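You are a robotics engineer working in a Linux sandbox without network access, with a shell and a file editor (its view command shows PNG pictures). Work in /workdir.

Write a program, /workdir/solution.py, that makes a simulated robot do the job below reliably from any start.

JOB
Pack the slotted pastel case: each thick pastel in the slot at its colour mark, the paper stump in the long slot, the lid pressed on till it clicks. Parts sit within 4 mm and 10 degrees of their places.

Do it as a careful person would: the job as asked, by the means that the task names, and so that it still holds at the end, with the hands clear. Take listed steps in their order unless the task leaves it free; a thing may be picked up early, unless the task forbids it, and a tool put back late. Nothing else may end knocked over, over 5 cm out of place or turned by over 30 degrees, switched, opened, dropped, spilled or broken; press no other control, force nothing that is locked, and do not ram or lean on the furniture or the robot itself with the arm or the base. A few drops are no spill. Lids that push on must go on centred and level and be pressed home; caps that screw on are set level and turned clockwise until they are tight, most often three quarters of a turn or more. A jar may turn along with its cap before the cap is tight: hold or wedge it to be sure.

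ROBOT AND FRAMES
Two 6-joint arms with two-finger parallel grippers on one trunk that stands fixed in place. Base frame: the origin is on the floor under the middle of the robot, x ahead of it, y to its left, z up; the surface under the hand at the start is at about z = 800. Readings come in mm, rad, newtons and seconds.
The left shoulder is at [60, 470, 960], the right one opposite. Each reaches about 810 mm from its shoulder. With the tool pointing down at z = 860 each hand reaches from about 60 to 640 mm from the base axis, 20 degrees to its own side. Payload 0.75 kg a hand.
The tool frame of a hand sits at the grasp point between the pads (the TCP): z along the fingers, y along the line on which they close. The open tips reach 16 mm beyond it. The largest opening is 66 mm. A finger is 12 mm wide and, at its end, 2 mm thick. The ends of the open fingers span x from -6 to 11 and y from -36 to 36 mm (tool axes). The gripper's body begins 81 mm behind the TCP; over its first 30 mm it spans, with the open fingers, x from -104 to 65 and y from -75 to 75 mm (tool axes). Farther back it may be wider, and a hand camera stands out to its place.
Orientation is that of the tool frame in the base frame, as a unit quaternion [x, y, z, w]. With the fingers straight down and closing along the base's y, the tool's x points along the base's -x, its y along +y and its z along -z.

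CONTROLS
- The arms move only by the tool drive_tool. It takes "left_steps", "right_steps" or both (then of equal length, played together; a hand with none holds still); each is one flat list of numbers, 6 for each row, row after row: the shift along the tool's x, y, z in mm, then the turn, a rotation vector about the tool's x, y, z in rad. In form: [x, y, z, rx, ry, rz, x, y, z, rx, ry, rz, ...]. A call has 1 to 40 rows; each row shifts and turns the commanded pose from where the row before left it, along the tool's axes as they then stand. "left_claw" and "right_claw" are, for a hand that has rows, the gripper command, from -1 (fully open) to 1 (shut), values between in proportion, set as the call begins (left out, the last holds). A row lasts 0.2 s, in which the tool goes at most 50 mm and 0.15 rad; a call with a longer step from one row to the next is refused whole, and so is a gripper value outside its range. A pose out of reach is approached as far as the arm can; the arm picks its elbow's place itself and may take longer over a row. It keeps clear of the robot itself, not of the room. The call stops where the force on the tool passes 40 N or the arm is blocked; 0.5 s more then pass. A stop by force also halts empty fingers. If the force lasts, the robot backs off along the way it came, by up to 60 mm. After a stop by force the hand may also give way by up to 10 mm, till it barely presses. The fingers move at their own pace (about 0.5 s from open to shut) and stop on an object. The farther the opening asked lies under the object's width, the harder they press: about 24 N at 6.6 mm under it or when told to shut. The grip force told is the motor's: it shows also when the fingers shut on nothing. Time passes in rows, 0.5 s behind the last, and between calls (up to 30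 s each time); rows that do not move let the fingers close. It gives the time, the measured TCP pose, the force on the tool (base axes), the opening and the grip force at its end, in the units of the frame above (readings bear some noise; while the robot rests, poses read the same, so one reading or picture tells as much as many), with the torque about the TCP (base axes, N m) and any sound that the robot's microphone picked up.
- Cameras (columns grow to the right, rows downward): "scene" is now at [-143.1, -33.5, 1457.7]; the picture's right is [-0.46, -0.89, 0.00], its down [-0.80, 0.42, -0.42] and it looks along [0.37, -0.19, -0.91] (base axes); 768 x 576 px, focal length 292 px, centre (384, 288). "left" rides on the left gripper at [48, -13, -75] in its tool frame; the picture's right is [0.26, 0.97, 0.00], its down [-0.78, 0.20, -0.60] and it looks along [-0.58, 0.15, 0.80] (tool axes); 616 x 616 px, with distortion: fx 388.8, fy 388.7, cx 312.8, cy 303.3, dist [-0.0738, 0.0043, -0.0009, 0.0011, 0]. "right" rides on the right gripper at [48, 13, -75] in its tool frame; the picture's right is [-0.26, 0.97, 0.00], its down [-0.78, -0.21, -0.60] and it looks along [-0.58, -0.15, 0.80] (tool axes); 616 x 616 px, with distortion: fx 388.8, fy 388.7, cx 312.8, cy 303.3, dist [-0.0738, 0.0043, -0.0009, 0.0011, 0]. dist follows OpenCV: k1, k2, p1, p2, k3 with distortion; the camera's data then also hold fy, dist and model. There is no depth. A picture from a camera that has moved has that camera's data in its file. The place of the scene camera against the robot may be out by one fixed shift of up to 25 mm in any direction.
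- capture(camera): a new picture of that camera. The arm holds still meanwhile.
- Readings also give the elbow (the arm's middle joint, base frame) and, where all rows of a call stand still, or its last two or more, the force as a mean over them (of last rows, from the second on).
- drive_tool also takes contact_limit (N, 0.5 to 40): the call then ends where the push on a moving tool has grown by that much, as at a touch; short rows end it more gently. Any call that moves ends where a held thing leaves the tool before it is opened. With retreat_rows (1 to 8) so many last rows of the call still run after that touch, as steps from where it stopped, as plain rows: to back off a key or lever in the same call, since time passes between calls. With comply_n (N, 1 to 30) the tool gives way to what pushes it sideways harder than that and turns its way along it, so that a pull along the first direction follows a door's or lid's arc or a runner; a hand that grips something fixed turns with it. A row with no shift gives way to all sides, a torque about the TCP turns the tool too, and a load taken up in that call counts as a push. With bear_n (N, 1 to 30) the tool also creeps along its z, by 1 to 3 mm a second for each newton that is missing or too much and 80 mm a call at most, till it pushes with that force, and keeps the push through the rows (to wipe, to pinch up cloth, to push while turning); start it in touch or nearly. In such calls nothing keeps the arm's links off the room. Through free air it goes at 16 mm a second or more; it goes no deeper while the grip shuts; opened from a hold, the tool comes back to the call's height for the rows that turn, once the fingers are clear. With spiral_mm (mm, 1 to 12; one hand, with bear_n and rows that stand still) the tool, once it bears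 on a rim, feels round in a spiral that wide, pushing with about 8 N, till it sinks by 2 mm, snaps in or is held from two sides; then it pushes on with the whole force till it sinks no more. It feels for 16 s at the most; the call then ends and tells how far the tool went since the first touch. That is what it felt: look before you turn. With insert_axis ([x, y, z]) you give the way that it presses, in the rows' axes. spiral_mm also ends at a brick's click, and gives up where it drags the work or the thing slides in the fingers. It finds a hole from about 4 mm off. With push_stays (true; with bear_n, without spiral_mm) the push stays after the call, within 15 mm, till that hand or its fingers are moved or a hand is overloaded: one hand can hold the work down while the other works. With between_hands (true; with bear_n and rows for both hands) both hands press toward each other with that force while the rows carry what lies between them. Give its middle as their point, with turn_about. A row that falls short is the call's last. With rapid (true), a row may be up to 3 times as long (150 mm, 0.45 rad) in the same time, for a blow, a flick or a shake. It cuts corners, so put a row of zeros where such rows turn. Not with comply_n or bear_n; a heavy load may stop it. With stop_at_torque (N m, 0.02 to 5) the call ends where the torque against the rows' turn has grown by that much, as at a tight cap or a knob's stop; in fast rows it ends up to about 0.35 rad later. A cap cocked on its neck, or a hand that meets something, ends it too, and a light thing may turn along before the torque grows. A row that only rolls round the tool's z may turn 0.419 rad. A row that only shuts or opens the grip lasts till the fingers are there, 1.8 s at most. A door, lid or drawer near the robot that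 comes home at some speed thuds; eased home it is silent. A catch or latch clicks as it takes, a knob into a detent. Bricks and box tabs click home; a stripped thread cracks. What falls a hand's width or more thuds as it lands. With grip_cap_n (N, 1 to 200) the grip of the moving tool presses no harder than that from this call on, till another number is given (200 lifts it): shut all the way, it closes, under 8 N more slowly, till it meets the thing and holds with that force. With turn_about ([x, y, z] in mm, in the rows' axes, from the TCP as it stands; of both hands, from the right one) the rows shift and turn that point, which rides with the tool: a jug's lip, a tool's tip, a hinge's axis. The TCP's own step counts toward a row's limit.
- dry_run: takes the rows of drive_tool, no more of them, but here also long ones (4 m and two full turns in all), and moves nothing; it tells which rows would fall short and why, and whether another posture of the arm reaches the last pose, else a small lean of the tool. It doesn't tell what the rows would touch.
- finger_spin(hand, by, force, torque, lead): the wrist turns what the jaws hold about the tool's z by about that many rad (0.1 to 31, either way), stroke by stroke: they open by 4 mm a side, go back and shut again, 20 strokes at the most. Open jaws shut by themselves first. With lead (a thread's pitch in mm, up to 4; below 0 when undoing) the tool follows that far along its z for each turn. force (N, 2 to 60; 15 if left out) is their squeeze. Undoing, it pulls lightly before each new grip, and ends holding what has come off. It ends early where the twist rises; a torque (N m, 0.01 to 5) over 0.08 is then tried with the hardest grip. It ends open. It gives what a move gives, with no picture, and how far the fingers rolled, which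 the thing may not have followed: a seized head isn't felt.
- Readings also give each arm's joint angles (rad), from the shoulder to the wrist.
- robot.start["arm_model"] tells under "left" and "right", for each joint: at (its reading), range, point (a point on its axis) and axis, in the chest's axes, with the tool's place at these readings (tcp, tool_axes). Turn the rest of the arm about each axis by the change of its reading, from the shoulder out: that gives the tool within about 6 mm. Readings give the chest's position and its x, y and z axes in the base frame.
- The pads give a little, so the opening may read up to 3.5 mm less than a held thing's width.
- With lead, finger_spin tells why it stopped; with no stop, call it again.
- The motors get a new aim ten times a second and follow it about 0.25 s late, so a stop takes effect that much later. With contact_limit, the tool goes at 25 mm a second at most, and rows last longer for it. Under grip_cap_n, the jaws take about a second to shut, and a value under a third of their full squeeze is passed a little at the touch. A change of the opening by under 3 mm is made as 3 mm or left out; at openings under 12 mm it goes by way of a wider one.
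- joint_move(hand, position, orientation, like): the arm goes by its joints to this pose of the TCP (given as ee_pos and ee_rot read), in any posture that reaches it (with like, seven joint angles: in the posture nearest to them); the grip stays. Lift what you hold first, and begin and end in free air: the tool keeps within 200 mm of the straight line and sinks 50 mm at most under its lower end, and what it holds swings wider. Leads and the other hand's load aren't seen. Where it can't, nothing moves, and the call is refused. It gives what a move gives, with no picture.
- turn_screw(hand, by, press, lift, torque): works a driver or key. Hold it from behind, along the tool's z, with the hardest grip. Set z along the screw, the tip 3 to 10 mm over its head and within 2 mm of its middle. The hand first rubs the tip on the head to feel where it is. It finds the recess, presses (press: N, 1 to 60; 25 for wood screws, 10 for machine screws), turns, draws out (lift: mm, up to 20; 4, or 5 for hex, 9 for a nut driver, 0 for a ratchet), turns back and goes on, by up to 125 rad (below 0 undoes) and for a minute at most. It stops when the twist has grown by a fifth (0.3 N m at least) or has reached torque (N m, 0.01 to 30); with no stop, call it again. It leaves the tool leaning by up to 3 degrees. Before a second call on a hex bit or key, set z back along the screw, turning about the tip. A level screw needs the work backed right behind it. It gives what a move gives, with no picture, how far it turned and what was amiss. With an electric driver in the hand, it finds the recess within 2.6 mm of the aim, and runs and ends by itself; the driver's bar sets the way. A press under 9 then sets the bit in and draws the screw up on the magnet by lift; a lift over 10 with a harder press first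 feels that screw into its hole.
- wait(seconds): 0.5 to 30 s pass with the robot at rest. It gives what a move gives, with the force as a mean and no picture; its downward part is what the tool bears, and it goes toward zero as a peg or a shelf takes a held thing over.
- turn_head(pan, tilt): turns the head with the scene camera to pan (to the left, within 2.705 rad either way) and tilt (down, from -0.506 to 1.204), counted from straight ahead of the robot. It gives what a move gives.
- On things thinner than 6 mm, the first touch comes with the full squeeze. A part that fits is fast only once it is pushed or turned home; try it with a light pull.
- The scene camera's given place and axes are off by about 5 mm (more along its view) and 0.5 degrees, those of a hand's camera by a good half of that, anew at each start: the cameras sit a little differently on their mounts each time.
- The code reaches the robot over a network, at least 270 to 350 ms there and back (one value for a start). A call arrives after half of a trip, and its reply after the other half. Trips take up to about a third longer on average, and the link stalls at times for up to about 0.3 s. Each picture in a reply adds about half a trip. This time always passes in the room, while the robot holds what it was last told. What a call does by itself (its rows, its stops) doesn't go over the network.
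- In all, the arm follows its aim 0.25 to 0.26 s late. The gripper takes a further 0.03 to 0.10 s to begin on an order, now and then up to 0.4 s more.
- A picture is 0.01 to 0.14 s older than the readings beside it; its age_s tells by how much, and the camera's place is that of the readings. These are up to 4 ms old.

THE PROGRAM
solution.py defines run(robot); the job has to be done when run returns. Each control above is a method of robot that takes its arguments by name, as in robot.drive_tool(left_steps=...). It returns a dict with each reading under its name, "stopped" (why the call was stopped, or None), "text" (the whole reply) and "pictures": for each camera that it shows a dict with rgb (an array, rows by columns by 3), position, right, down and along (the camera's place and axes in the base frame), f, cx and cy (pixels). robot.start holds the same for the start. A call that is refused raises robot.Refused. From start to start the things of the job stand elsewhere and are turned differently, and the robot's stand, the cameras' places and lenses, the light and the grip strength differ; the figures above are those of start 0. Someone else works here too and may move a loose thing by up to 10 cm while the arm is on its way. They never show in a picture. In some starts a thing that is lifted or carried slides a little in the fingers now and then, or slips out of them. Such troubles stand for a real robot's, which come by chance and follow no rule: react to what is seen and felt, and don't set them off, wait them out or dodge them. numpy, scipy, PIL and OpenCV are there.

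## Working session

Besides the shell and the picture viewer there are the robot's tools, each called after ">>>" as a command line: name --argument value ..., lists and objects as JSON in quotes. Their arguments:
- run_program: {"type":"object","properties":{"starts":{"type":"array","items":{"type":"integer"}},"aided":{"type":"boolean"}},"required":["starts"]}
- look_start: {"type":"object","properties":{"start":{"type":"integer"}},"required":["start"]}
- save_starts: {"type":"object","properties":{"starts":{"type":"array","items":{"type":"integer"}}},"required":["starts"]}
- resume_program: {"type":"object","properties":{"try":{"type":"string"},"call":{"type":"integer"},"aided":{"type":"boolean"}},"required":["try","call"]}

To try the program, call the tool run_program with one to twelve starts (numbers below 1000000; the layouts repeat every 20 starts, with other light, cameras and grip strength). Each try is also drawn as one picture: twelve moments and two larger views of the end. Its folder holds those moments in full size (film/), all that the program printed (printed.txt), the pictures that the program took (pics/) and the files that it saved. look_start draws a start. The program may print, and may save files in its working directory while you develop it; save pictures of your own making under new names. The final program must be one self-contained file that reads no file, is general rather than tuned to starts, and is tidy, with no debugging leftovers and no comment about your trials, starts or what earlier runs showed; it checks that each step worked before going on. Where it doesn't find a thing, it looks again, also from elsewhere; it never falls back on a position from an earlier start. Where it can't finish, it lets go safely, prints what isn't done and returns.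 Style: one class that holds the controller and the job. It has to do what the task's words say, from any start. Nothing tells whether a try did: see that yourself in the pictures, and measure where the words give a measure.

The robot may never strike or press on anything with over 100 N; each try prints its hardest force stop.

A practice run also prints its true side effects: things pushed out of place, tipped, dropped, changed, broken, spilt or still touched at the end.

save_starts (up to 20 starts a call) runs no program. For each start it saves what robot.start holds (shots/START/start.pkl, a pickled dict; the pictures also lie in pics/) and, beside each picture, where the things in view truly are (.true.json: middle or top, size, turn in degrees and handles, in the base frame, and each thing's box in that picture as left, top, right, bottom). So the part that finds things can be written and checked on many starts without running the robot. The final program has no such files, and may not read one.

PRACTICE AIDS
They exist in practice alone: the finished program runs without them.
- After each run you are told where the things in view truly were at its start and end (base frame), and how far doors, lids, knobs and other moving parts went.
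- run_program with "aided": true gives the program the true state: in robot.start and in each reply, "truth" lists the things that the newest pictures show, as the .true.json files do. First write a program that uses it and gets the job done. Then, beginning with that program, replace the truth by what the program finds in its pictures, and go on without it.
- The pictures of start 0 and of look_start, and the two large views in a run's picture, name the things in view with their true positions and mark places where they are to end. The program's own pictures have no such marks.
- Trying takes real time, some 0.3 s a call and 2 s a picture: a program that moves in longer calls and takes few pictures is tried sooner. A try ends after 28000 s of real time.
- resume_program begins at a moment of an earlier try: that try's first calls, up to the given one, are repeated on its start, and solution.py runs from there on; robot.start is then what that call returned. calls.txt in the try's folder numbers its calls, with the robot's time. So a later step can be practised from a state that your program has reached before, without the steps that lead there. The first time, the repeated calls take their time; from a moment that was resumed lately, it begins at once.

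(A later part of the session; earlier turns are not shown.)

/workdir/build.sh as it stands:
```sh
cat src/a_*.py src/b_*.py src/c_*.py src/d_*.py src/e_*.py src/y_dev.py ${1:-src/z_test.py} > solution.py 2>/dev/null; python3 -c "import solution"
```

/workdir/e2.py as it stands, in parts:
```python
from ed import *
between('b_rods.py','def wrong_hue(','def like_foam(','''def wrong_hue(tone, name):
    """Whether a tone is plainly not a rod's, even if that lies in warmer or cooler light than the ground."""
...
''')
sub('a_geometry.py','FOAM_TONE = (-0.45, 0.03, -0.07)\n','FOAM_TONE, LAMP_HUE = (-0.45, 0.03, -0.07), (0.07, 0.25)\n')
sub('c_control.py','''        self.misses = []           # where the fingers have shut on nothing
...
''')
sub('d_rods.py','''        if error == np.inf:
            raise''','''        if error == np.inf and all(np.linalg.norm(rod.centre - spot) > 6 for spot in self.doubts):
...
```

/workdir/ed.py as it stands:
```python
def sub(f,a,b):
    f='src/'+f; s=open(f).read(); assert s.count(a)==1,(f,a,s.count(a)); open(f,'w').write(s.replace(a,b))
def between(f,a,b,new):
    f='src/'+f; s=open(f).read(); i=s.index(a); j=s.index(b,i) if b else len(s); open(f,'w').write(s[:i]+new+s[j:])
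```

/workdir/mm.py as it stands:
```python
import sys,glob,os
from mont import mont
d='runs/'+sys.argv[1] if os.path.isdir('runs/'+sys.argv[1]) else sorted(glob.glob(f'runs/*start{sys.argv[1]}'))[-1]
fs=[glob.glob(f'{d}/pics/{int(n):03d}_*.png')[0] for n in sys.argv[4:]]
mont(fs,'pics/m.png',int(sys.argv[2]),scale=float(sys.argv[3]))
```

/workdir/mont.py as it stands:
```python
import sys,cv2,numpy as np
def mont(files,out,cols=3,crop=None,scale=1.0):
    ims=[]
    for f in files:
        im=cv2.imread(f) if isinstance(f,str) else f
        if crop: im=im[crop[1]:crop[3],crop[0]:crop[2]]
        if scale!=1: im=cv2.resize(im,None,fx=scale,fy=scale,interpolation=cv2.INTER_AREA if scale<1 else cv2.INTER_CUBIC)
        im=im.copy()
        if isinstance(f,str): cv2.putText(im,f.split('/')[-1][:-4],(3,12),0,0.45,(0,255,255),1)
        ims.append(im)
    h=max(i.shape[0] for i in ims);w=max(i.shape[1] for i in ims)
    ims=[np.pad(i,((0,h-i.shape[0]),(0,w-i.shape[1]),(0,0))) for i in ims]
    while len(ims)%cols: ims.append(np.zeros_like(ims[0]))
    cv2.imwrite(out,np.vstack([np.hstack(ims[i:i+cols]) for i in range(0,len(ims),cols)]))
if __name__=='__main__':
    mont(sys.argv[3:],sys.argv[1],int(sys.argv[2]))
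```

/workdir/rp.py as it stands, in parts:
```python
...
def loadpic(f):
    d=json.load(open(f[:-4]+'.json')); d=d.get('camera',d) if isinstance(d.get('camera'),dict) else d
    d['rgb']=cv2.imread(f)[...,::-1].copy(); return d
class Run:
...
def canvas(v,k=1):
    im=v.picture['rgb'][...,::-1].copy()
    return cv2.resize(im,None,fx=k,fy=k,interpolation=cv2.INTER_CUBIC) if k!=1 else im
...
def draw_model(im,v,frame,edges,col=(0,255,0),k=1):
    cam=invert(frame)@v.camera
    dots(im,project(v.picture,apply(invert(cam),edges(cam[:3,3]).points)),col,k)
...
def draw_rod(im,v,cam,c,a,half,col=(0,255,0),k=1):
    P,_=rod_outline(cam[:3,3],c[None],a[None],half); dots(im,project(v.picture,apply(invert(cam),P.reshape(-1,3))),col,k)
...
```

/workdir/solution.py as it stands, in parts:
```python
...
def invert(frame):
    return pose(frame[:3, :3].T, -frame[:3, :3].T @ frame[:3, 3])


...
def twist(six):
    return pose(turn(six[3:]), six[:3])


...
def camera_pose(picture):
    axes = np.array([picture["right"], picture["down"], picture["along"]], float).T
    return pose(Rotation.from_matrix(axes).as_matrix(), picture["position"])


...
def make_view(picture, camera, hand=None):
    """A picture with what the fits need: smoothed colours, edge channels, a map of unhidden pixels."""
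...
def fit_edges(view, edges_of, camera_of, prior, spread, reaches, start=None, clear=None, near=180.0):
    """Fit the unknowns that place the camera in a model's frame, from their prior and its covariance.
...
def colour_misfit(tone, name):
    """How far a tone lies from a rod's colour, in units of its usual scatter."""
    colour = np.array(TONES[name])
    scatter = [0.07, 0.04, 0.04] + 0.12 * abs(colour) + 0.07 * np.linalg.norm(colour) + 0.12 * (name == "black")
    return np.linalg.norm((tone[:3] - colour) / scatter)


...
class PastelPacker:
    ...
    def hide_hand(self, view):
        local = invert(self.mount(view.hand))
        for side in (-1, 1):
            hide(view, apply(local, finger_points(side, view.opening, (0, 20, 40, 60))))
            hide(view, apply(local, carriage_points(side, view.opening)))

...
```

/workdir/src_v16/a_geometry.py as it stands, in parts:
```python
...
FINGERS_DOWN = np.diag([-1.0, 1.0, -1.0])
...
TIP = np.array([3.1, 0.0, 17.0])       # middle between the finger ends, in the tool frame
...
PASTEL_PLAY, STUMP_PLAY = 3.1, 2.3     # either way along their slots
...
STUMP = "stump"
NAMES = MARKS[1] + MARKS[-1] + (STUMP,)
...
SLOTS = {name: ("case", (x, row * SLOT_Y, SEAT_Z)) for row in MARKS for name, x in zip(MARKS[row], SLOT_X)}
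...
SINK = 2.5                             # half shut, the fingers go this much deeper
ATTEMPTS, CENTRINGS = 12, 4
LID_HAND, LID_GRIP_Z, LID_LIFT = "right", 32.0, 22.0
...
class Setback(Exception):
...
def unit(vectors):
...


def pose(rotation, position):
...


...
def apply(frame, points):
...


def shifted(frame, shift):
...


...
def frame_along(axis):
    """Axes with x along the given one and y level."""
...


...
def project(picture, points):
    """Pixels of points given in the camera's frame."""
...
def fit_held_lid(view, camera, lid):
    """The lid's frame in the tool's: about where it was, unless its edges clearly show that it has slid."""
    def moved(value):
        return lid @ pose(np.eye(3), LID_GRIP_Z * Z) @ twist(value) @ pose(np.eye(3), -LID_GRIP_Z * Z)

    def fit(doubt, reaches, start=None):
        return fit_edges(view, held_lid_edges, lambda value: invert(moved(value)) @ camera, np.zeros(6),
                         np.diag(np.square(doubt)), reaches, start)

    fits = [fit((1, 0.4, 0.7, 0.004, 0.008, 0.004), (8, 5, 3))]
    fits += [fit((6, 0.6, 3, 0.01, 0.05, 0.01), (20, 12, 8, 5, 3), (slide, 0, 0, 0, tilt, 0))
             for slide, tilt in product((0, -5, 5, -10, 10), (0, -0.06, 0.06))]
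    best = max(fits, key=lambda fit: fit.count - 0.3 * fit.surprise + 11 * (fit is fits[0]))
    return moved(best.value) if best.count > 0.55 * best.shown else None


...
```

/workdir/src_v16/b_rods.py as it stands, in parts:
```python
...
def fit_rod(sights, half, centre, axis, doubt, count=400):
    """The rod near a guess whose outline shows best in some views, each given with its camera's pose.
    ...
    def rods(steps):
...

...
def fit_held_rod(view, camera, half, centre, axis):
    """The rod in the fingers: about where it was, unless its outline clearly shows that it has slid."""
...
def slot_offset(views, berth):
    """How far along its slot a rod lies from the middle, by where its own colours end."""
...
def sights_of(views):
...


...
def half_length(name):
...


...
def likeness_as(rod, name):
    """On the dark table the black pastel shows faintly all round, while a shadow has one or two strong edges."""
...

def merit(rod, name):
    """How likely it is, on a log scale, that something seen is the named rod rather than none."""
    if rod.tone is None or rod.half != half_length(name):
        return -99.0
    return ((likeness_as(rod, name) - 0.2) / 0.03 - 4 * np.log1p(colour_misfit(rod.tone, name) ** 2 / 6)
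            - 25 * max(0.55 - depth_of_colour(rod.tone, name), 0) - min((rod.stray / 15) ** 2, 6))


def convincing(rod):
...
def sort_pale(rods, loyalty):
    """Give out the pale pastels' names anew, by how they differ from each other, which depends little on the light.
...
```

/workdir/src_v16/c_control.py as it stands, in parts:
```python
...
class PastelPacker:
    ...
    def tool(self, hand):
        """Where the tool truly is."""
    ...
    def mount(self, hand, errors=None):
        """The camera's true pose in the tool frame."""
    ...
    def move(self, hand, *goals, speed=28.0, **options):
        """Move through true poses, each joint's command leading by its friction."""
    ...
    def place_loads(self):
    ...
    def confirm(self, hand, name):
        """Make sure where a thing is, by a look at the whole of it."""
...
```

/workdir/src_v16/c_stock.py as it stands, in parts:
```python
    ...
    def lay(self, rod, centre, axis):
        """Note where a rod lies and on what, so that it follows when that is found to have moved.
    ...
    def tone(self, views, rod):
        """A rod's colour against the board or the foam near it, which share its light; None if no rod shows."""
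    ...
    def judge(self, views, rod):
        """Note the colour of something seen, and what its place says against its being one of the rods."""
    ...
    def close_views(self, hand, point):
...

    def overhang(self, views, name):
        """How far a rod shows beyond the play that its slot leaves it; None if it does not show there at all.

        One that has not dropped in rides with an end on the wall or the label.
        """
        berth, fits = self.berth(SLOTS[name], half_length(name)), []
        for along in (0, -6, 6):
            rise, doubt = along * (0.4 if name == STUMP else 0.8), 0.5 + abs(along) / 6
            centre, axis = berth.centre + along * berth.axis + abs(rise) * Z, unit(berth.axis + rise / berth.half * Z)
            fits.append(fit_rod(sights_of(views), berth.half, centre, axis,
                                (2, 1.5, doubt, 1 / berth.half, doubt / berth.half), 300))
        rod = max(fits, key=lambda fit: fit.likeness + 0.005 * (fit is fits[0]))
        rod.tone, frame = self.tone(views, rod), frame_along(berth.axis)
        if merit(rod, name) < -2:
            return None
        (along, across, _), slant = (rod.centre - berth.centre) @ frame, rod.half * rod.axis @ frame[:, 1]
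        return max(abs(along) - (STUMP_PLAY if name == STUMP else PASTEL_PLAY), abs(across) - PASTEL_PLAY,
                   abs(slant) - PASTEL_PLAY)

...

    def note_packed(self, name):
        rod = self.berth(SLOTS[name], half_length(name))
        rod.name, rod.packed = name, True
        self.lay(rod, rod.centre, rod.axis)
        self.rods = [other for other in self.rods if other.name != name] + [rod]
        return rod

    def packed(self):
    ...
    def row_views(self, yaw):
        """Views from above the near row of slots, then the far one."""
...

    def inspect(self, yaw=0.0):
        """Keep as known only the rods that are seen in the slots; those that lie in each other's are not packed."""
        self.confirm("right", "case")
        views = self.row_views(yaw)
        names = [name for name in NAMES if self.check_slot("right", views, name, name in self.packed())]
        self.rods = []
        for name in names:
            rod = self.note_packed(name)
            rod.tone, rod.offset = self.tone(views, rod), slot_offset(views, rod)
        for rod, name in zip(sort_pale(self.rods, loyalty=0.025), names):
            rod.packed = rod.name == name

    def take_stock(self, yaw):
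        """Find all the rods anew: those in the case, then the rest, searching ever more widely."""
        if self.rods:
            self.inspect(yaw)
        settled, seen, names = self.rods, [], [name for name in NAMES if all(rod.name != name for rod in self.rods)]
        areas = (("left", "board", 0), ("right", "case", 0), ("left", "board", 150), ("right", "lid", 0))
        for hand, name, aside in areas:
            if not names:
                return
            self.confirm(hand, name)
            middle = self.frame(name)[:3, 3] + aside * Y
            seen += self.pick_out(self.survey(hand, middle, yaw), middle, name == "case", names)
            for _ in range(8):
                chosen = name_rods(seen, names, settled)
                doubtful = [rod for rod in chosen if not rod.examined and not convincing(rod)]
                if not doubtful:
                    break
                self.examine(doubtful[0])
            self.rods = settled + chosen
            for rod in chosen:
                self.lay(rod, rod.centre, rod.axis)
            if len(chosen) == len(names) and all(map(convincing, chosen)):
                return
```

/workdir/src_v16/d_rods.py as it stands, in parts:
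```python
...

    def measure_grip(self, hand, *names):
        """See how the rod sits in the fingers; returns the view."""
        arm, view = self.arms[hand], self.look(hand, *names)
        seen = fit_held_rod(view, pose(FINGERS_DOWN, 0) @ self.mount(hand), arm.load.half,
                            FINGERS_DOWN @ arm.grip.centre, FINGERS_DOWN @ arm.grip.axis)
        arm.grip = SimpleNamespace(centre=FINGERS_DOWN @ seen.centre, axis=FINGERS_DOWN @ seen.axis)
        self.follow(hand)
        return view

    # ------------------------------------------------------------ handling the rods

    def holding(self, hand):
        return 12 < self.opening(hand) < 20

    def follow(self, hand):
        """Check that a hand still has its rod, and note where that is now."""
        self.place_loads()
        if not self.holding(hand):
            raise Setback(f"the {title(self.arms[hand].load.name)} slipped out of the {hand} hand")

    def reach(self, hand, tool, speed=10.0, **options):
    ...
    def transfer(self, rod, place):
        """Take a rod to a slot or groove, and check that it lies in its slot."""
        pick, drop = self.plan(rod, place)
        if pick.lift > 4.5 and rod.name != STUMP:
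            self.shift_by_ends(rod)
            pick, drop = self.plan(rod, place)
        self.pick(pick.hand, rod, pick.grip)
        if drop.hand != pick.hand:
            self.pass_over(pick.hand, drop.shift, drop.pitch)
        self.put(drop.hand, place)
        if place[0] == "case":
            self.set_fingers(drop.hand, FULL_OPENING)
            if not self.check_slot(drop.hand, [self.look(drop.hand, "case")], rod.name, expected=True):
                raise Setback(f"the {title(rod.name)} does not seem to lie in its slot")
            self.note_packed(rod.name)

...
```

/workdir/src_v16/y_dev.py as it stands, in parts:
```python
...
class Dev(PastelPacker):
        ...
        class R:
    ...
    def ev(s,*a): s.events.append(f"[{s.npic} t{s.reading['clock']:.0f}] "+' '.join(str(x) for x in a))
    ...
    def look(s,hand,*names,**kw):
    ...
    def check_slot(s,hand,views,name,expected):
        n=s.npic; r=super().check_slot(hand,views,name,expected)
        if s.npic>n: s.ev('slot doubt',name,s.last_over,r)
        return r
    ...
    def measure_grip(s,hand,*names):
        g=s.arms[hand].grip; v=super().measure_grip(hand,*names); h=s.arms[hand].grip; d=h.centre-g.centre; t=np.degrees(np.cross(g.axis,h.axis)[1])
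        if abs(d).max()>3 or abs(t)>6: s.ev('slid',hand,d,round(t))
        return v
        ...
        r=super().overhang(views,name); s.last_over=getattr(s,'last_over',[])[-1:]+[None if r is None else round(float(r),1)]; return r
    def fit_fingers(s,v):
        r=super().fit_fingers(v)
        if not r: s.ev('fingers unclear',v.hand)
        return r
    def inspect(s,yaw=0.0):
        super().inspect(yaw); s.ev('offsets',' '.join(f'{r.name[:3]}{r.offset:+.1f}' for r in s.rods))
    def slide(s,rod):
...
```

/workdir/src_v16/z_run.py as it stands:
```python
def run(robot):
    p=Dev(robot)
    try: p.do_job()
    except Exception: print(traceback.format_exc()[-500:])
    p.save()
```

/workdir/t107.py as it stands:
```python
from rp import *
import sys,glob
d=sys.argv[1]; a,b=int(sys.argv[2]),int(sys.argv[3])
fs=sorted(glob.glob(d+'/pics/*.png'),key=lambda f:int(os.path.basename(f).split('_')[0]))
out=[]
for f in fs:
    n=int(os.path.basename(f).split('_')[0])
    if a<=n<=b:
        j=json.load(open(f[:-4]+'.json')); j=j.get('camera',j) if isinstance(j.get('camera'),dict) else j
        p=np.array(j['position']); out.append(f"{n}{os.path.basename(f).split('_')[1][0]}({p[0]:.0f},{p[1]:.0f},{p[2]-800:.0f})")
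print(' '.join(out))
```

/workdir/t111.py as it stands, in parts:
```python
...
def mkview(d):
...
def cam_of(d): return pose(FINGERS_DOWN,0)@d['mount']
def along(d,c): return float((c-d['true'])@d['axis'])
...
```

View /workdir/pics/m.png

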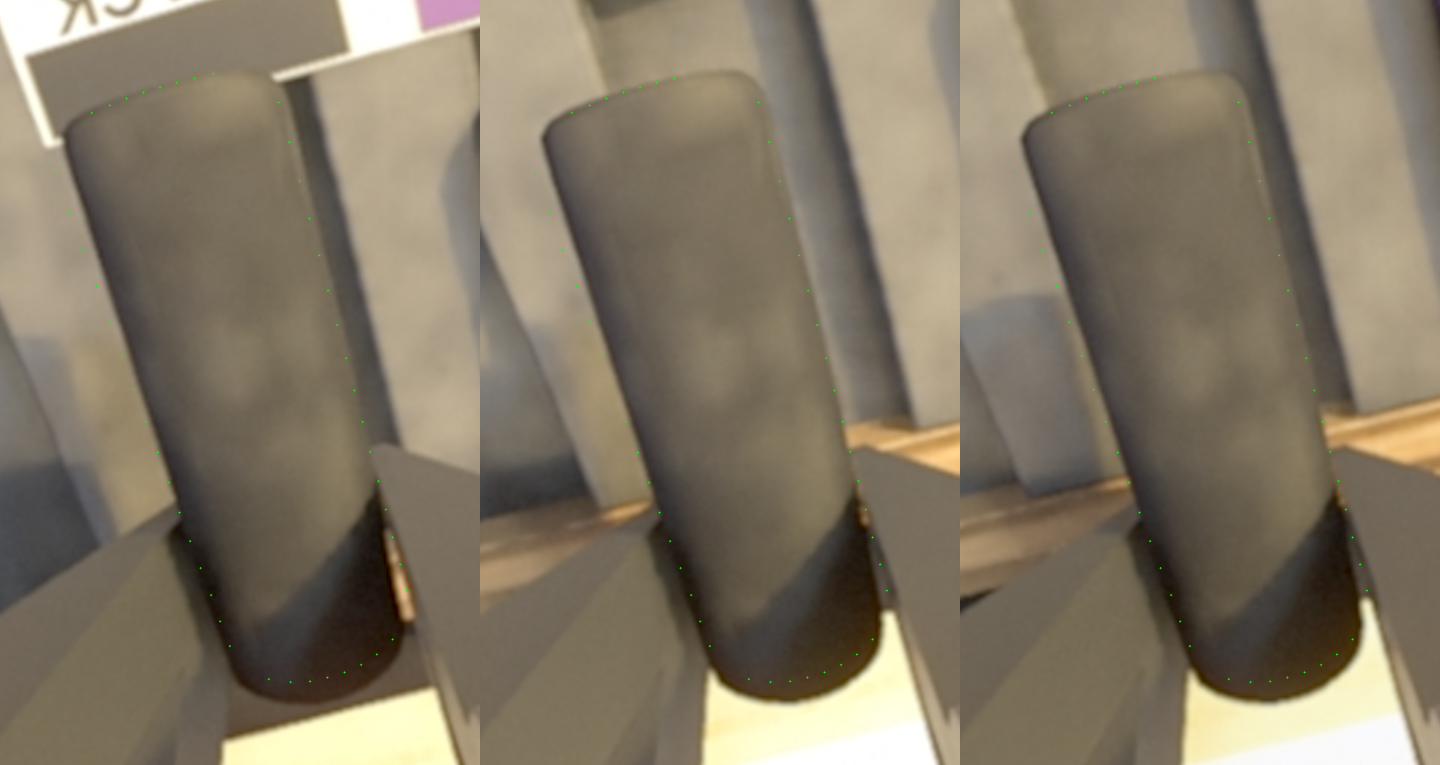

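```bash
cd /workdir && sleep 420; cat b_v16.txt
```

```text
('sol_v16', 'fit_held_rod') time 586
white   10 rms 0.85 false 0 recover -6:0.70 +6:0.90 -11:0.71 +11:1.00
grey    10 rms 1.23 false 0 recover -6:0.80 +6:0.90 -11:1.00 +11:0.75
teal    10 rms 1.38 false 0 recover -6:0.90 +6:0.90 -11:1.00 +11:1.00
blue    10 rms 0.99 false 0 recover -6:1.00 +6:1.00 -11:0.86 +11:0.80
purple  10 rms 0.63 false 0 recover -6:0.70 +6:1.00 -11:1.00 +11:1.00
black   168 rms 1.48 false 4 recover -6:0.76 +6:0.90 -11:0.86 +11:0.76
cream   10 rms 0.99 false 0 recover -6:0.78 +6:1.00 -11:1.00 +11:1.00
yellow  10 rms 0.91 false 0 recover -6:0.80 +6:1.00 -11:0.67 +11:1.00
pink    10 rms 0.74 false 0 recover -6:0.89 +6:0.90 -11:0.67 +11:1.00
orange  10 rms 1.66 false 1 recover -6:0.90 +6:0.80 -11:0.86 +11:0.75
red     10 rms 0.78 false 0 recover -6:1.00 +6:1.00 -11:1.00 +11:1.00
brown   10 rms 1.02 false 0 recover -6:1.00 +6:1.00 -11:1.00 +11:0.83
stump   10 rms 0.77 false 0 recover -6:0.80 +6:0.50 -11:0.90 +11:0.40
   013_start149 105 black [ 1.1 -3.6]
   014_start170 89 black [-3.1 -5. ]
   015_start163 122 black [ 1.6 -8.6]
   016_start181 85 black [ 1.3 -3.9]
   016_start181 86 black [-4.2 -6.2]
   017_start206 86 black [-0.7 -4.1]
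   017_start208 102 orange [-0.2  4.5]
```

```bash
cd /workdir && cat > t119.py <<'EOF'
from t111 import *
import hv
by={(d['run'],d['n']):d for d in D}
pairs=[(d,by[d['run'],d['n']+1]) for d in D if (d['run'],d['n']+1) in by and by[d['run'],d['n']+1]['hand']==d['hand'] and abs(by[d['run'],d['n']+1]['true']-d['true'])[0]<1.5 and d['fits']]
def two(a):
    (d,e),fn,slides=a; f=getattr(hv,fn); v,w=mkview(d),mkview(e); cam=cam_of(d); out=[]; half=half_length(d['name'])
    good=d['after'] if d['after'] and abs(along(d,d['after']['centre']))<abs(along(d,d['centre']))-2 else d
    for s in slides:
        c,ax=(d['centre'],d['axis']) if s==0 else (good['centre']+s*good['axis'],good['axis'])
        if abs((TIP-c)@ax)>half-2: out.append((np.nan,)*3); continue
        r1=f([v],cam,half,FINGERS_DOWN@c,FINGERS_DOWN@ax); a1=along(d,FINGERS_DOWN@r1.centre); a0=along(d,c)
        a2=along(d,FINGERS_DOWN@f([v,w],cam,half,FINGERS_DOWN@c,FINGERS_DOWN@ax).centre) if abs(a1-a0)>2.5 or s==0 else a1
        out.append((a0,a1,a2))
    return out
if __name__=='__main__':
    rng=np.random.default_rng(2); black=[p for p in pairs if p[0]['name']=='black']; rest=[p for p in pairs if p[0]['name']!='black']
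    rest=[rest[i] for i in rng.permutation(len(rest))[:50]]; slides=(0,-6,8)
    for fn in sys.argv[1:]:
        for tag,sel in (('black',black),('rest',rest)):
            if fn=='deep' and tag=='rest': continue
            t=time.time()
            with Pool(2) as P: R=np.array(P.map(two,[(p,fn,slides) for p in sel],2))
            ok=abs(R[:,0,0])<3
            for k,w in ((1,'one'),(2,'two')):
                print(fn,tag,len(sel),w,'rms %.2f'%np.sqrt(np.mean(R[ok,0,k]**2)),'false',int((abs(R[ok,0,k])>3.5).sum()),'recover',' '.join('%+d:%.2f'%(s,np.mean(abs(R[:,j,k][~np.isnan(R[:,j,k])])<3)) for j,s in enumerate(slides) if s),round(time.time()-t),flush=True)
            for p,r in zip(sel,R):
                if abs(r[0,1:]).max()>3: print('    ',p[0]['run'],p[0]['n'],p[0]['name'],r[0],flush=True)
EOF
(OMP_NUM_THREADS=1 nohup python3 -u t119.py plain deep half_ > b2.txt 2>&1 &); sleep 570; cat b2.txt
```

```text
plain black 42 one rms 2.06 false 2 recover -6:0.69 +8:0.78 136
plain black 42 two rms 2.45 false 3 recover -6:0.58 +8:0.92 136
     013_start141 583 black [-1.6 -0.9  7.3]
     013_start153 129 black [-1.8 -2.2 -3. ]
     014_start170 88 black [ 0.8 -3.4 -1.4]
     015_start163 121 black [ 1.7  1.1 -9.3]
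     015_start163 122 black [ 1.6 -8.6  0.5]
     016_start181 85 black [ 1.3 -3.9  0.4]
     017_start206 85 black [ 0.5 -1.  -3.8]
plain rest 50 one rms 0.99 false 1 recover -6:0.83 +8:0.83 174
plain rest 50 two rms 0.89 false 0 recover -6:0.87 +8:0.87 174
     019_start223 40 white [-1.7 -3.6 -0.9]
     017_start196 121 yellow [1.  2.7 3.3]
```

```bash
cd /workdir; cat b2.txt; pgrep -af t119 | head -2
```

```text
plain black 42 one rms 2.06 false 2 recover -6:0.69 +8:0.78 136
plain black 42 two rms 2.45 false 3 recover -6:0.58 +8:0.92 136
     013_start141 583 black [-1.6 -0.9  7.3]
     013_start153 129 black [-1.8 -2.2 -3. ]
     014_start170 88 black [ 0.8 -3.4 -1.4]
     015_start163 121 black [ 1.7  1.1 -9.3]
     015_start163 122 black [ 1.6 -8.6  0.5]
     016_start181 85 black [ 1.3 -3.9  0.4]
     017_start206 85 black [ 0.5 -1.  -3.8]
plain rest 50 one rms 0.99 false 1 recover -6:0.83 +8:0.83 174
plain rest 50 two rms 0.89 false 0 recover -6:0.87 +8:0.87 174
     019_start223 40 white [-1.7 -3.6 -0.9]
     017_start196 121 yellow [1.  2.7 3.3]
deep black 42 one rms 1.49 false 2 recover -6:0.78 +8:0.84 334
deep black 42 two rms 2.48 false 4 recover -6:0.64 +8:0.86 334
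     013_start141 583 black [-1.6 -0.9  8. ]
     013_start153 129 black [-1.8 -3.1 -3.2]
     014_start170 88 black [ 0.8 -3.7 -1.3]
     015_start163 122 black [ 1.6  0.4 -8.6]
     016_start181 85 black [ 1.3 -3.9 -3.9]
     017_start206 85 black [ 0.5 -0.2 -3.9]
half_ black 42 one rms 2.11 false 3 recover -6:0.69 +8:0.84 229
half_ black 42 two rms 2.44 false 3 recover -6:0.64 +8:0.73 229
     013_start141 583 black [-1.6 -1.   7.9]
     013_start153 129 black [-1.8 -3.1 -3.2]
     014_start170 88 black [ 0.8 -3.8 -1.4]
     015_start163 121 black [ 1.7 -8.9  1.2]
     015_start163 122 black [ 1.6  0.4 -8.8]
     016_start181 85 black [ 1.3 -3.9  0.4]
     017_start206 85 black [ 0.5 -0.2 -3.7]
half_ rest 50 one rms 0.90 false 0 recover -6:0.85 +8:0.83 330
half_ rest 50 two rms 0.99 false 1 recover -6:0.87 +8:0.85 330
     019_start223 40 white [-1.7 -2.6 -3.1]
     017_start196 121 yellow [1.  2.2 3.9]
```

```bash
cd /workdir && python3 - <<'EOF'
from ed import *
between('d_rods.py','    def measure_grip(','    # ------------------------------------------------------------ handling the rods','''    def measure_grip(self, hand, *names):
        """See how the rod sits in the fingers; returns the last view.

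        An edge behind the rod can pass for its end, so a slide is judged against three backgrounds.
        """
        arm, fits = self.arms[hand], []
        centre, axis = FINGERS_DOWN @ arm.grip.centre, FINGERS_DOWN @ arm.grip.axis
        while True:
            view = self.look(hand, *names)
            self.follow(hand)
            fits.append(fit_held_rod(view, pose(FINGERS_DOWN, 0) @ self.mount(hand), arm.load.half, centre, axis))
            if len(fits) == 3 or abs((fits[0].centre - centre) @ axis) < SMALL_SLIDE:
                break
            self.move(hand, shifted(self.tool(hand), SIDESTEP), speed=8)
        seen = sorted(fits, key=lambda fit: fit.centre @ axis)[len(fits) // 2]
        arm.grip = SimpleNamespace(centre=FINGERS_DOWN @ seen.centre, axis=FINGERS_DOWN @ seen.axis)
        self.place_loads()
        return view

''')
sub('a_geometry.py','ATTEMPTS, CENTRINGS = 12, 4','SMALL_SLIDE, SIDESTEP = 2.5, (-7.0, 0.0, 4.0)   # a greater slide in the fingers is looked at again, from aside\nATTEMPTS, CENTRINGS = 12, 4')
sub('a_geometry.py','return moved(best.value) if best.count > 0.55 * best.shown else None','return moved(best.value) if best.count > (0.35 if best is fits[0] else 0.55) * best.shown else None')
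between('c_stock.py','    def overhang(','    def note_packed(','''    def fit_at_slot(self, views, name):
        """The named rod at its slot, and how far it stands beyond the play that this leaves it; None if it is not there.

        One that has not dropped in rides with an end on the wall or the label.
        """
        berth, fits = self.berth(SLOTS[name], half_length(name)), []
        for along in (0, -6, 6):
            rise, doubt = along * (0.4 if name == STUMP else 0.8), 0.5 + abs(along) / 6
            centre, axis = berth.centre + along * berth.axis + abs(rise) * Z, unit(berth.axis + rise / berth.half * Z)
            fits.append(fit_rod(sights_of(views), berth.half, centre, axis,
                                (2, 1.5, doubt, 1 / berth.half, doubt / berth.half), 300))
        rod, frame = max(fits, key=lambda fit: fit.likeness + 0.005 * (fit is fits[0])), frame_along(berth.axis)
        self.judge(views, rod)
        (along, across, _), slant = (rod.centre - berth.centre) @ frame, rod.half * rod.axis @ frame[:, 1]
        rod.overhang = max(abs(along) - (STUMP_PLAY if name == STUMP else PASTEL_PLAY), abs(across) - PASTEL_PLAY,
                           abs(slant) - PASTEL_PLAY)
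        rod.name, rod.packed, rod.examined = name, rod.overhang < 1.5, True
        return rod if merit(rod, name) > -2 else None

    def check_slot(self, hand, views, name, expected):
        """The named rod, if it lies in or on its slot; in doubt, or against expectation, by some closer looks."""
        rod = self.fit_at_slot(views, name)
        if expected if rod is None else not expected or rod.overhang > 0.3:
            rod = self.fit_at_slot(self.close_views(hand, self.berth(SLOTS[name]).centre), name)
        return rod

''')
between('c_stock.py','    def inspect(','    def take_stock(','''    def inspect(self, yaw=0.0):
        """Keep as known only the rods that are seen at the slots; those on top or in each other's are not packed."""
        self.confirm("right", "case")
        views = self.row_views(yaw)
        seen = [rod for name in NAMES if (rod := self.check_slot("right", views, name, name in self.packed()))]
        names, self.rods = [rod.name for rod in seen if rod.packed], []
        for name in names:
            rod = self.note_packed(name)
            rod.tone, rod.offset = self.tone(views, rod), slot_offset(views, rod)
        for rod, name in zip(sort_pale(self.rods, loyalty=0.025), names):
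            rod.packed = rod.name == name
        for rod in seen:
            if not rod.packed and convincing(rod):
                self.lay(rod, rod.centre, rod.axis)
                self.rods.append(rod)

''')
sub('d_rods.py','''            if not self.check_slot(drop.hand, [self.look(drop.hand, "case")], rod.name, expected=True):
''','''            seen = self.check_slot(drop.hand, [self.look(drop.hand, "case")], rod.name, expected=True)
            if not (seen and seen.packed):
''')
sub('b_rods.py','''    if rod.tone is None or rod.half != half_length(name):
        return -99.0
''','''    if rod.tone is None or rod.half != half_length(name) or (rod.stray > 15 and likeness_as(rod, name) < 0.37):
        return -99.0
''')
between('y_dev.py','    def overhang(','    def fit_fingers(','''    def fit_at_slot(s,views,name):
        r=super().fit_at_slot(views,name); s.last_over=getattr(s,'last_over',[])[-1:]+[r and (round(float(r.overhang),1),round(float(likeness_as(r,name)),2))]; return r
''')
sub('y_dev.py',"s.ev('slot doubt',name,s.last_over,r)","s.ev('slot doubt',name,s.last_over,r and r.packed)")
sub('y_dev.py',"""' '.join(f'{r.name[:3]}{r.offset:+.1f}' for r in s.rods))""","""' '.join(f'{r.name[:3]}{getattr(r,"offset",99):+.1f}' for r in s.rods))""")
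sub('y_dev.py',"g=s.arms[hand].grip; v=super().measure_grip(hand,*names); h=","n=s.npic; g=s.arms[hand].grip; v=super().measure_grip(hand,*names); h=")
sub('y_dev.py',"if abs(d).max()>3 or abs(t)>6: s.ev('slid',hand,d,round(t))","if abs(d).max()>3 or abs(t)>6 or s.npic>n+1: s.ev('slid',hand,d,round(t),s.npic-n)")
EOF
./build.sh src/z_run.py; python3 --version; cat runs/018_start230/printed.txt; grep -n "stray" src/*.py | cut -c1-170
```

```text
Python 3.13.15
Setback: not everything is in its slot.
Setback: the left hand missed the cream pastel.
Setback: the left hand missed the cream pastel.
The case is packed and shut.
src/b_rods.py:129:                           examined=False, packed=False, stray=0.0, misses=0)
src/b_rods.py:261:    if rod.tone is None or rod.half != half_length(name) or (rod.stray > 15 and likeness_as(rod, name) < 0.37):
src/b_rods.py:264:            - 25 * max(0.55 - depth_of_colour(rod.tone, name), 0) - min((rod.stray / 15) ** 2, 6))
src/b_rods.py:268:    if rod.stray > 15 or rod.misses or colour_misfit(rod.tone, rod.name) > 3.5:
src/c_stock.py:73:        rod.stray = max(rod.centre[0] - max(self.frame(name)[0, 3] for name in ("board", "case")) - 125, 0)
src/e_job.py:144:            astray = [rod for rod in self.rods if abs(rod.offset) > OFF_CENTRE]
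src/e_job.py:145:            if not astray:
src/e_job.py:148:            for rod in astray:
```

```bash
cd /workdir && python3 t107.py runs/018_start230 20 1400 | fold -w 230 | cut -c1-230 | awk 'NR<=3 || NR>=13'; cat runs/019_start230/events.txt | head -12 | cut -c1-200
```

```text
22r(323,-71,196) 24r(422,-190,225) 27r(356,-241,166) 30s(-112,-14,681) 32r(347,-405,294) 36s(-112,-14,681) 38l(235,115,191) 41l(294,116,192) 43l(295,225,192) 45l(233,227,193) 49s(-112,-14,681) 51l(321,164,283) 54l(288,114,191) 56l
(376,238,212) 59l(335,-20,183) 61l(356,-39,142) 65l(337,162,246) 68l(267,69,252) 70l(360,77,251) 72l(415,100,239) 75l(448,248,248) 77l(362,250,252) 80l(264,253,254) 83l(345,41,146) 85l(386,63,156) 87l(372,107,151) 90l(512,75,125) 
92l(513,76,109) 101l(512,78,115) 104l(370,58,143) 106r(370,-93,185) 108r(369,-72,170) 123r(406,-13,115) 125r(407,-13,105) 135r(390,-14,121) 139l(393,215,136) 141l(392,218,123) 151l(390,219,133) 153l(390,72,142) 155r(364,-85,185) 1
-223,195) 715r(363,-152,197) 717r(371,-86,197) 719r(370,-27,196) 721r(437,-71,181) 723r(446,-135,194) 725r(443,-219,192) 727r(365,-64,176) 730r(366,-25,182) 732r(320,-3,160) 737r(378,-108,261) 739r(352,-236,192) 741r(360,-168,196)
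 743r(368,-99,196) 745r(367,-43,194) 747r(431,-83,179) 749r(439,-149,193) 751r(439,-232,192) 753r(366,-65,177) 755r(365,-25,183) 757r(322,-4,158) 761l(334,158,248) 763l(275,50,247) 765l(366,62,246) 767l(422,83,244) 769l(454,233,24
7) 771l(372,231,248) 773l(272,232,250) 775l(388,237,152) 777l(404,284,164) 779l(385,332,155) 781l(403,290,137) 783l(401,290,124) 806r(378,-109,261) 808r(365,-210,195) 810r(373,-142,196) 812r(381,-72,198) 814r(379,-17,197) 816r(448
,-54,192) 818r(465,-118,192) 820r(453,-205,192) 822r(363,-65,178) 824r(366,-26,181) 826r(321,-5,157) 829l(332,157,249) 831l(260,85,251) 833l(355,92,248) 835l(410,115,239) 837l(442,265,252) 839l(358,263,252) 842l(259,264,255) 844l(
386,214,151) 846l(402,262,163) 848l(385,309,154) 850l(415,267,142) 852l(414,268,128) 863r(379,-109,261) 865r(356,-221,194) 867r(365,-153,196) 869r(371,-85,198) 871r(371,-29,195) 873r(436,-72,183) 875r(446,-134,192) 877r(443,-215,1
93) 879r(367,-65,176) 882r(366,-24,182) 884r(322,-4,158) 887l(333,158,249) 889l(267,67,249) 891l(360,76,247) 893l(413,99,238) 895l(448,246,248) 897l(364,246,251) 899l(264,248,253) 901l(386,158,153) 903l(403,206,163) 905l(385,253,1
54) 908r(377,-112,262) 910r(305,-20,265) 912r(377,-56,251) 914r(429,-73,243) 916r(475,-208,256) 918r(409,-197,261) 921r(307,-199,262) 924l(326,-18,142) 926l(366,-2,161) 928l(376,10,154) 931r(370,-7,149) 933r(372,-7,134) 943r(367,-
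10,136) 945r(371,-9,145) 947r(366,-9,123) 963r(368,-10,155) 966r(378,-111,255) 968r(357,-222,195) 970r(363,-152,196) 972r(371,-82,198) 974r(372,-29,194) 976r(433,-70,183) 978r(455,-129,197) 980r(442,-218,194) 982r(431,-122,139) 99
6r(350,-152,137) 1014r(377,-110,262) 1016r(356,-220,194) 1018r(363,-154,196) 1021r(372,-84,197) 1023r(372,-28,196) 1025r(434,-72,182) 1027r(454,-131,198) 1029r(443,-220,192) 1031r(378,-282,176) 1033r(388,-229,182) 1035r(364,-182,1
60) 1037r(364,-44,139) 1054r(361,-78,136) 1072r(356,-113,137) 1087r(377,-109,262) 1089r(356,-222,197) 1091r(364,-152,196) 1093r(375,-86,196) 1095r(370,-28,194) 1097r(435,-72,184) 1099r(456,-130,195) 1101r(445,-218,192) 1103r(342,-
430,258) 1105r(412,-185,244) 1107r(386,-507,221) 1109r(386,-509,148) 1111r(387,-510,138) 1122r(386,-510,150) 1124r(413,-184,154) 1126l(288,42,194) 1128r(413,-182,140)
[33 t140] examine black [423.9  61.  808.7] 0.33 -> 0.36 4.2 [46. 44. 51. 50.] [-62.  -3. -22. -42.]
[33 t140] stock 13 [('stump', 0.52, 2.9)] 0
[33 t140] transfer white case lr lift 0.0 6.9 pitch 0 20
[45 t227] slot doubt white [1.4, -1.8] True
[45 t227] transfer grey case lr lift 2.5 6.1 pitch 0 10
[54 t302] transfer teal case lr lift 2.5 5.2 pitch 0 0
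[63 t375] transfer blue case lr lift 2.5 5.2 pitch 0 0
[72 t454] transfer purple case lr lift 2.5 5.2 pitch 0 0
[81 t535] transfer black case lr lift 2.5 5.2 pitch 0 0
[90 t620] transfer cream case lr lift 2.5 5.2 pitch 0 0
[102 t691] slot doubt cream [0.6, -1.0] True
[102 t691] transfer yellow case lr lift 2.5 5.2 pitch 0 0
```

```bash
cd /workdir && python3 mm.py 018_start230 4 0.55 65 70 717 730 761 777 781 783 846 850 903 933 && echo ok
```

```text
ok
```

View /workdir/pics/m.png

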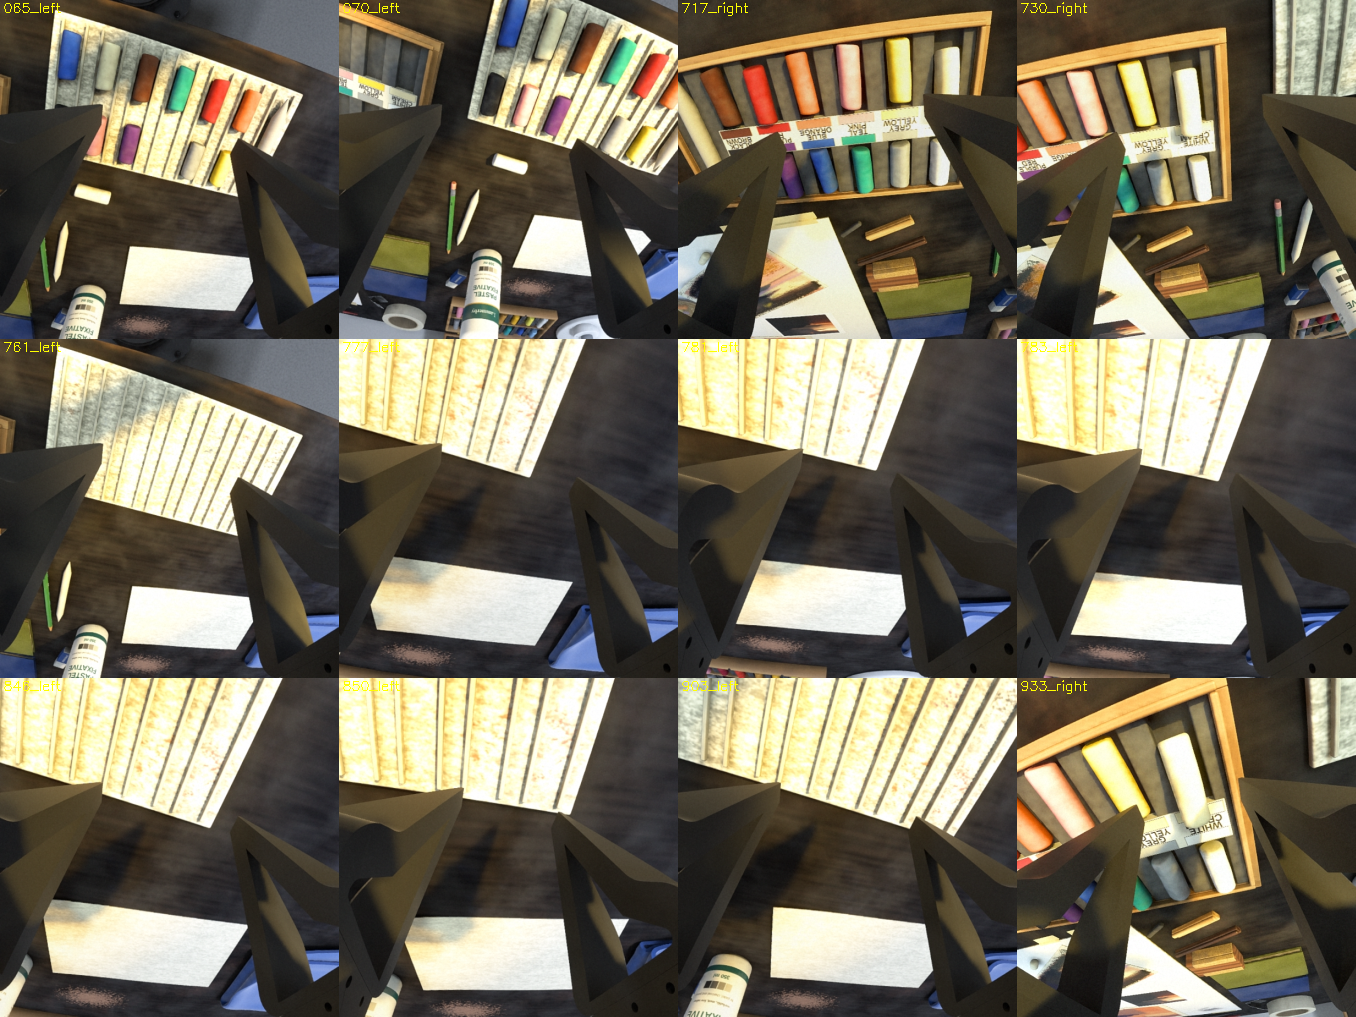

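```bash
cd /workdir && cat > t120.py <<'EOF'
from rp import *
import solution as S
cv2.setNumThreads(1)
def views_of(ref,d,ns):
    r=Run(ref); p=r.p; r.view(r.log[-30]['n']); p.rods=[]; out=[]
    for n in ns:
        f=glob.glob(f'runs/{d}/pics/{n}_*.png')[0]; pic=loadpic(f); v=make_view(pic,camera_pose(pic),'right'); v.opening=66; p.hide_hand(v)
        v.free=v.clear.copy(); v.near_free=cv2.dilate(v.clear,np.ones((25,25))); c=v.camera; F=p.frame('case')
        best=max((fit_edges(v,case_edges,lambda a:invert(F@twist(a))@c,np.zeros(6),np.diag(np.square((12,12,12,.06,.06,.08))),(30,20,12,8,5,3),(dx,dy,0,0,0,0)) for dx,dy in product((0,-10,10),repeat=2)),key=lambda f:f.count)
        v.camera=F@best.camera; out.append(v)
    return p,out
def show(p,views,name,tag):
    rod=p.fit_at_slot(views,name); b=p.berth(SLOTS[name])
    print(tag,name,rod and (((rod.centre-b.centre)@frame_along(b.axis)).round(1),round(rod.overhang,1),round(rod.likeness,2),round(merit(rod,name),1),round(colour_misfit(rod.tone,name),1),rod.packed,convincing(rod)))
p,v=views_of('019_start230','018_start230',(715,717,719,721,723,725,727,730,732,753,755,757,822,824,826))
show(p,v[:6],'cream','rows')
for k in (6,9,12): show(p,v[k:k+3],'cream','close')
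p,v=views_of('019_start223','018_start223',(469,471,473,475,478,480,482,484,486,488,560,562,564))
for name in NAMES: show(p,v[:7],name,'rows')
for k in (7,10): show(p,v[k:k+3],'black','close')
EOF
OMP_NUM_THREADS=1 timeout 560 python3 t120.py
```

```text
rows cream (array([ 8.5, -1.2,  5.3]), np.float64(5.4), np.float64(0.59), np.float64(12.1), np.float64(1.3), np.False_, np.True_)
close cream (array([-2.4, -1.2, -0.2]), np.float64(-0.7), np.float64(0.42), np.float64(5.8), np.float64(1.5), np.True_, np.True_)
close cream (array([-2.5, -0.8, -0.5]), np.float64(-0.6), np.float64(0.42), np.float64(5.6), np.float64(1.8), np.True_, np.True_)
close cream (array([-3.7, -0.3,  3. ]), np.float64(0.6), np.float64(0.4), np.float64(3.2), np.float64(3.0), np.True_, np.True_)
rows white (array([1.1, 0.1, 1.9]), np.float64(-1.9), np.float64(0.69), np.float64(15.7), np.float64(0.9), np.True_, np.True_)
rows grey (array([-1.9,  0.5,  0.2]), np.float64(-1.2), np.float64(0.56), np.float64(7.5), np.float64(3.6), np.True_, False)
rows teal (array([ 0.8, -2.2, -0.5]), np.float64(-0.9), np.float64(0.53), np.float64(10.3), np.float64(1.1), np.True_, np.True_)
rows blue (array([ 2.4, -1.2,  0.2]), np.float64(-0.7), np.float64(0.54), np.float64(10.9), np.float64(0.7), np.True_, np.True_)
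rows purple (array([ 1.3, -1.4, -0.1]), np.float64(-1.7), np.float64(0.51), np.float64(10.0), np.float64(0.8), np.True_, np.True_)
rows black (array([10. ,  0.2,  7.6]), np.float64(6.9), np.float64(0.36), np.float64(4.3), np.float64(0.7), np.False_, np.True_)
rows cream None
rows yellow None
rows pink None
rows orange None
rows red None
rows brown None
rows stump None
close black (array([9.2, 0. , 7.4]), np.float64(6.1), np.float64(0.33), np.float64(3.3), np.float64(1.1), np.False_, np.True_)
close black (array([ 9.1, -0.1,  7.8]), np.float64(6.0), np.float64(0.32), np.float64(3.1), np.float64(1.1), np.False_, np.True_)
```

```bash
cd /workdir && cat > t121.py <<'EOF'
exec(open('t120.py').read().split("p,v=views_of")[0])
p,v=views_of('019_start230','018_start230',(717,719,727,730,732,721))
pickle.dump(v,open('v230.pkl','wb'))
name='cream'; b=p.berth(SLOTS[name]); ims=[]
def fits(views):
    out=[]
    for along in (0,-6,6,12):
        rise,doubt=np.clip(along*.8,-5,5),0.5+abs(along)/6
        c,a=b.centre+along*b.axis+abs(rise)*Z,unit(b.axis+rise/b.half*Z)
        r=fit_rod(sights_of(views),b.half,c,a,(2,1.5,doubt,1/b.half,doubt/b.half),300); out.append(r)
        print(along,((r.centre-b.centre)@frame_along(b.axis)).round(1),round(np.degrees(np.arcsin(r.axis[2]))),round(r.likeness,2),(r.marks*100).round(),r.seen)
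    return out
A=fits(v[:2]); B=fits(v[2:5])
for w in v:
    im=canvas(w,3); draw_rod(im,w,w.camera,A[2].centre,A[2].axis,b.half,(0,0,255),3); draw_rod(im,w,w.camera,B[0].centre,B[0].axis,b.half,(255,0,0),3); draw_model(im,w,p.frame('case'),case_edges,k=3)
    x,y=(project(w.picture,apply(invert(w.camera),b.centre))*3).astype(int); im=np.pad(im,((300,300),(300,300),(0,0))); ims.append(im[y+50:y+550,x+80:x+520])
cv2.imwrite('pics/m.png',np.vstack([np.hstack(ims[:3]),np.hstack(ims[3:])]))
EOF
OMP_NUM_THREADS=1 timeout 560 python3 t121.py
```

```text
0 [ 3.9 -0.1  0.3] 0 0.42 [52. 53. 54. 14.] [1.8 1.8 2.  1. ]
-6 [-2.7 -1.   5.5] -19 0.49 [53. 47. 57. 37.] [1.8 1.8 2.  1. ]
6 [ 8.5 -1.2  5.3] 15 0.59 [60. 59. 61. 57.] [1.5 1.5 2.  1. ]
12 [ 8.7 -1.3  4.4] 14 0.59 [60. 59. 60. 57.] [1.5 1.5 2.  1. ]
0 [-2.4 -1.2 -0.2] 0 0.42 [48. 48. 52. 20.] [3. 3. 3. 3.]
-6 [-2.4 -0.9  4.1] -13 0.42 [50. 49. 42. 24.] [3. 3. 3. 3.]
6 [ 2.  -1.   1.6] 12 0.36 [48. 48. 11. 40.] [3. 3. 3. 3.]
12 [ 8.3 -0.   5.6] 8 0.34 [37. 32. 25. 41.] [3. 3. 3. 3.]Traceback (most recent call last):
  File "/workdir/t121.py", line 17, in <module>
    cv2.imwrite('pics/m.png',np.vstack([np.hstack(ims[:3]),np.hstack(ims[3:])]))
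                                                           ~~~~~~~~~^^^^^^^^^
    return _nx.concatenate(arrs, 1, dtype=dtype, casting=casting)
           ~~~~~~~~~~~~~~~^^^^^^^^^^^^^^^^^^^^^^^^^^^^^^^^^^^^^^^
ValueError: all the input array dimensions except for the concatenation axis must match exactly, but along dimension 0, the array at index 0 has size 500 and the array at index 2 has size 0
```

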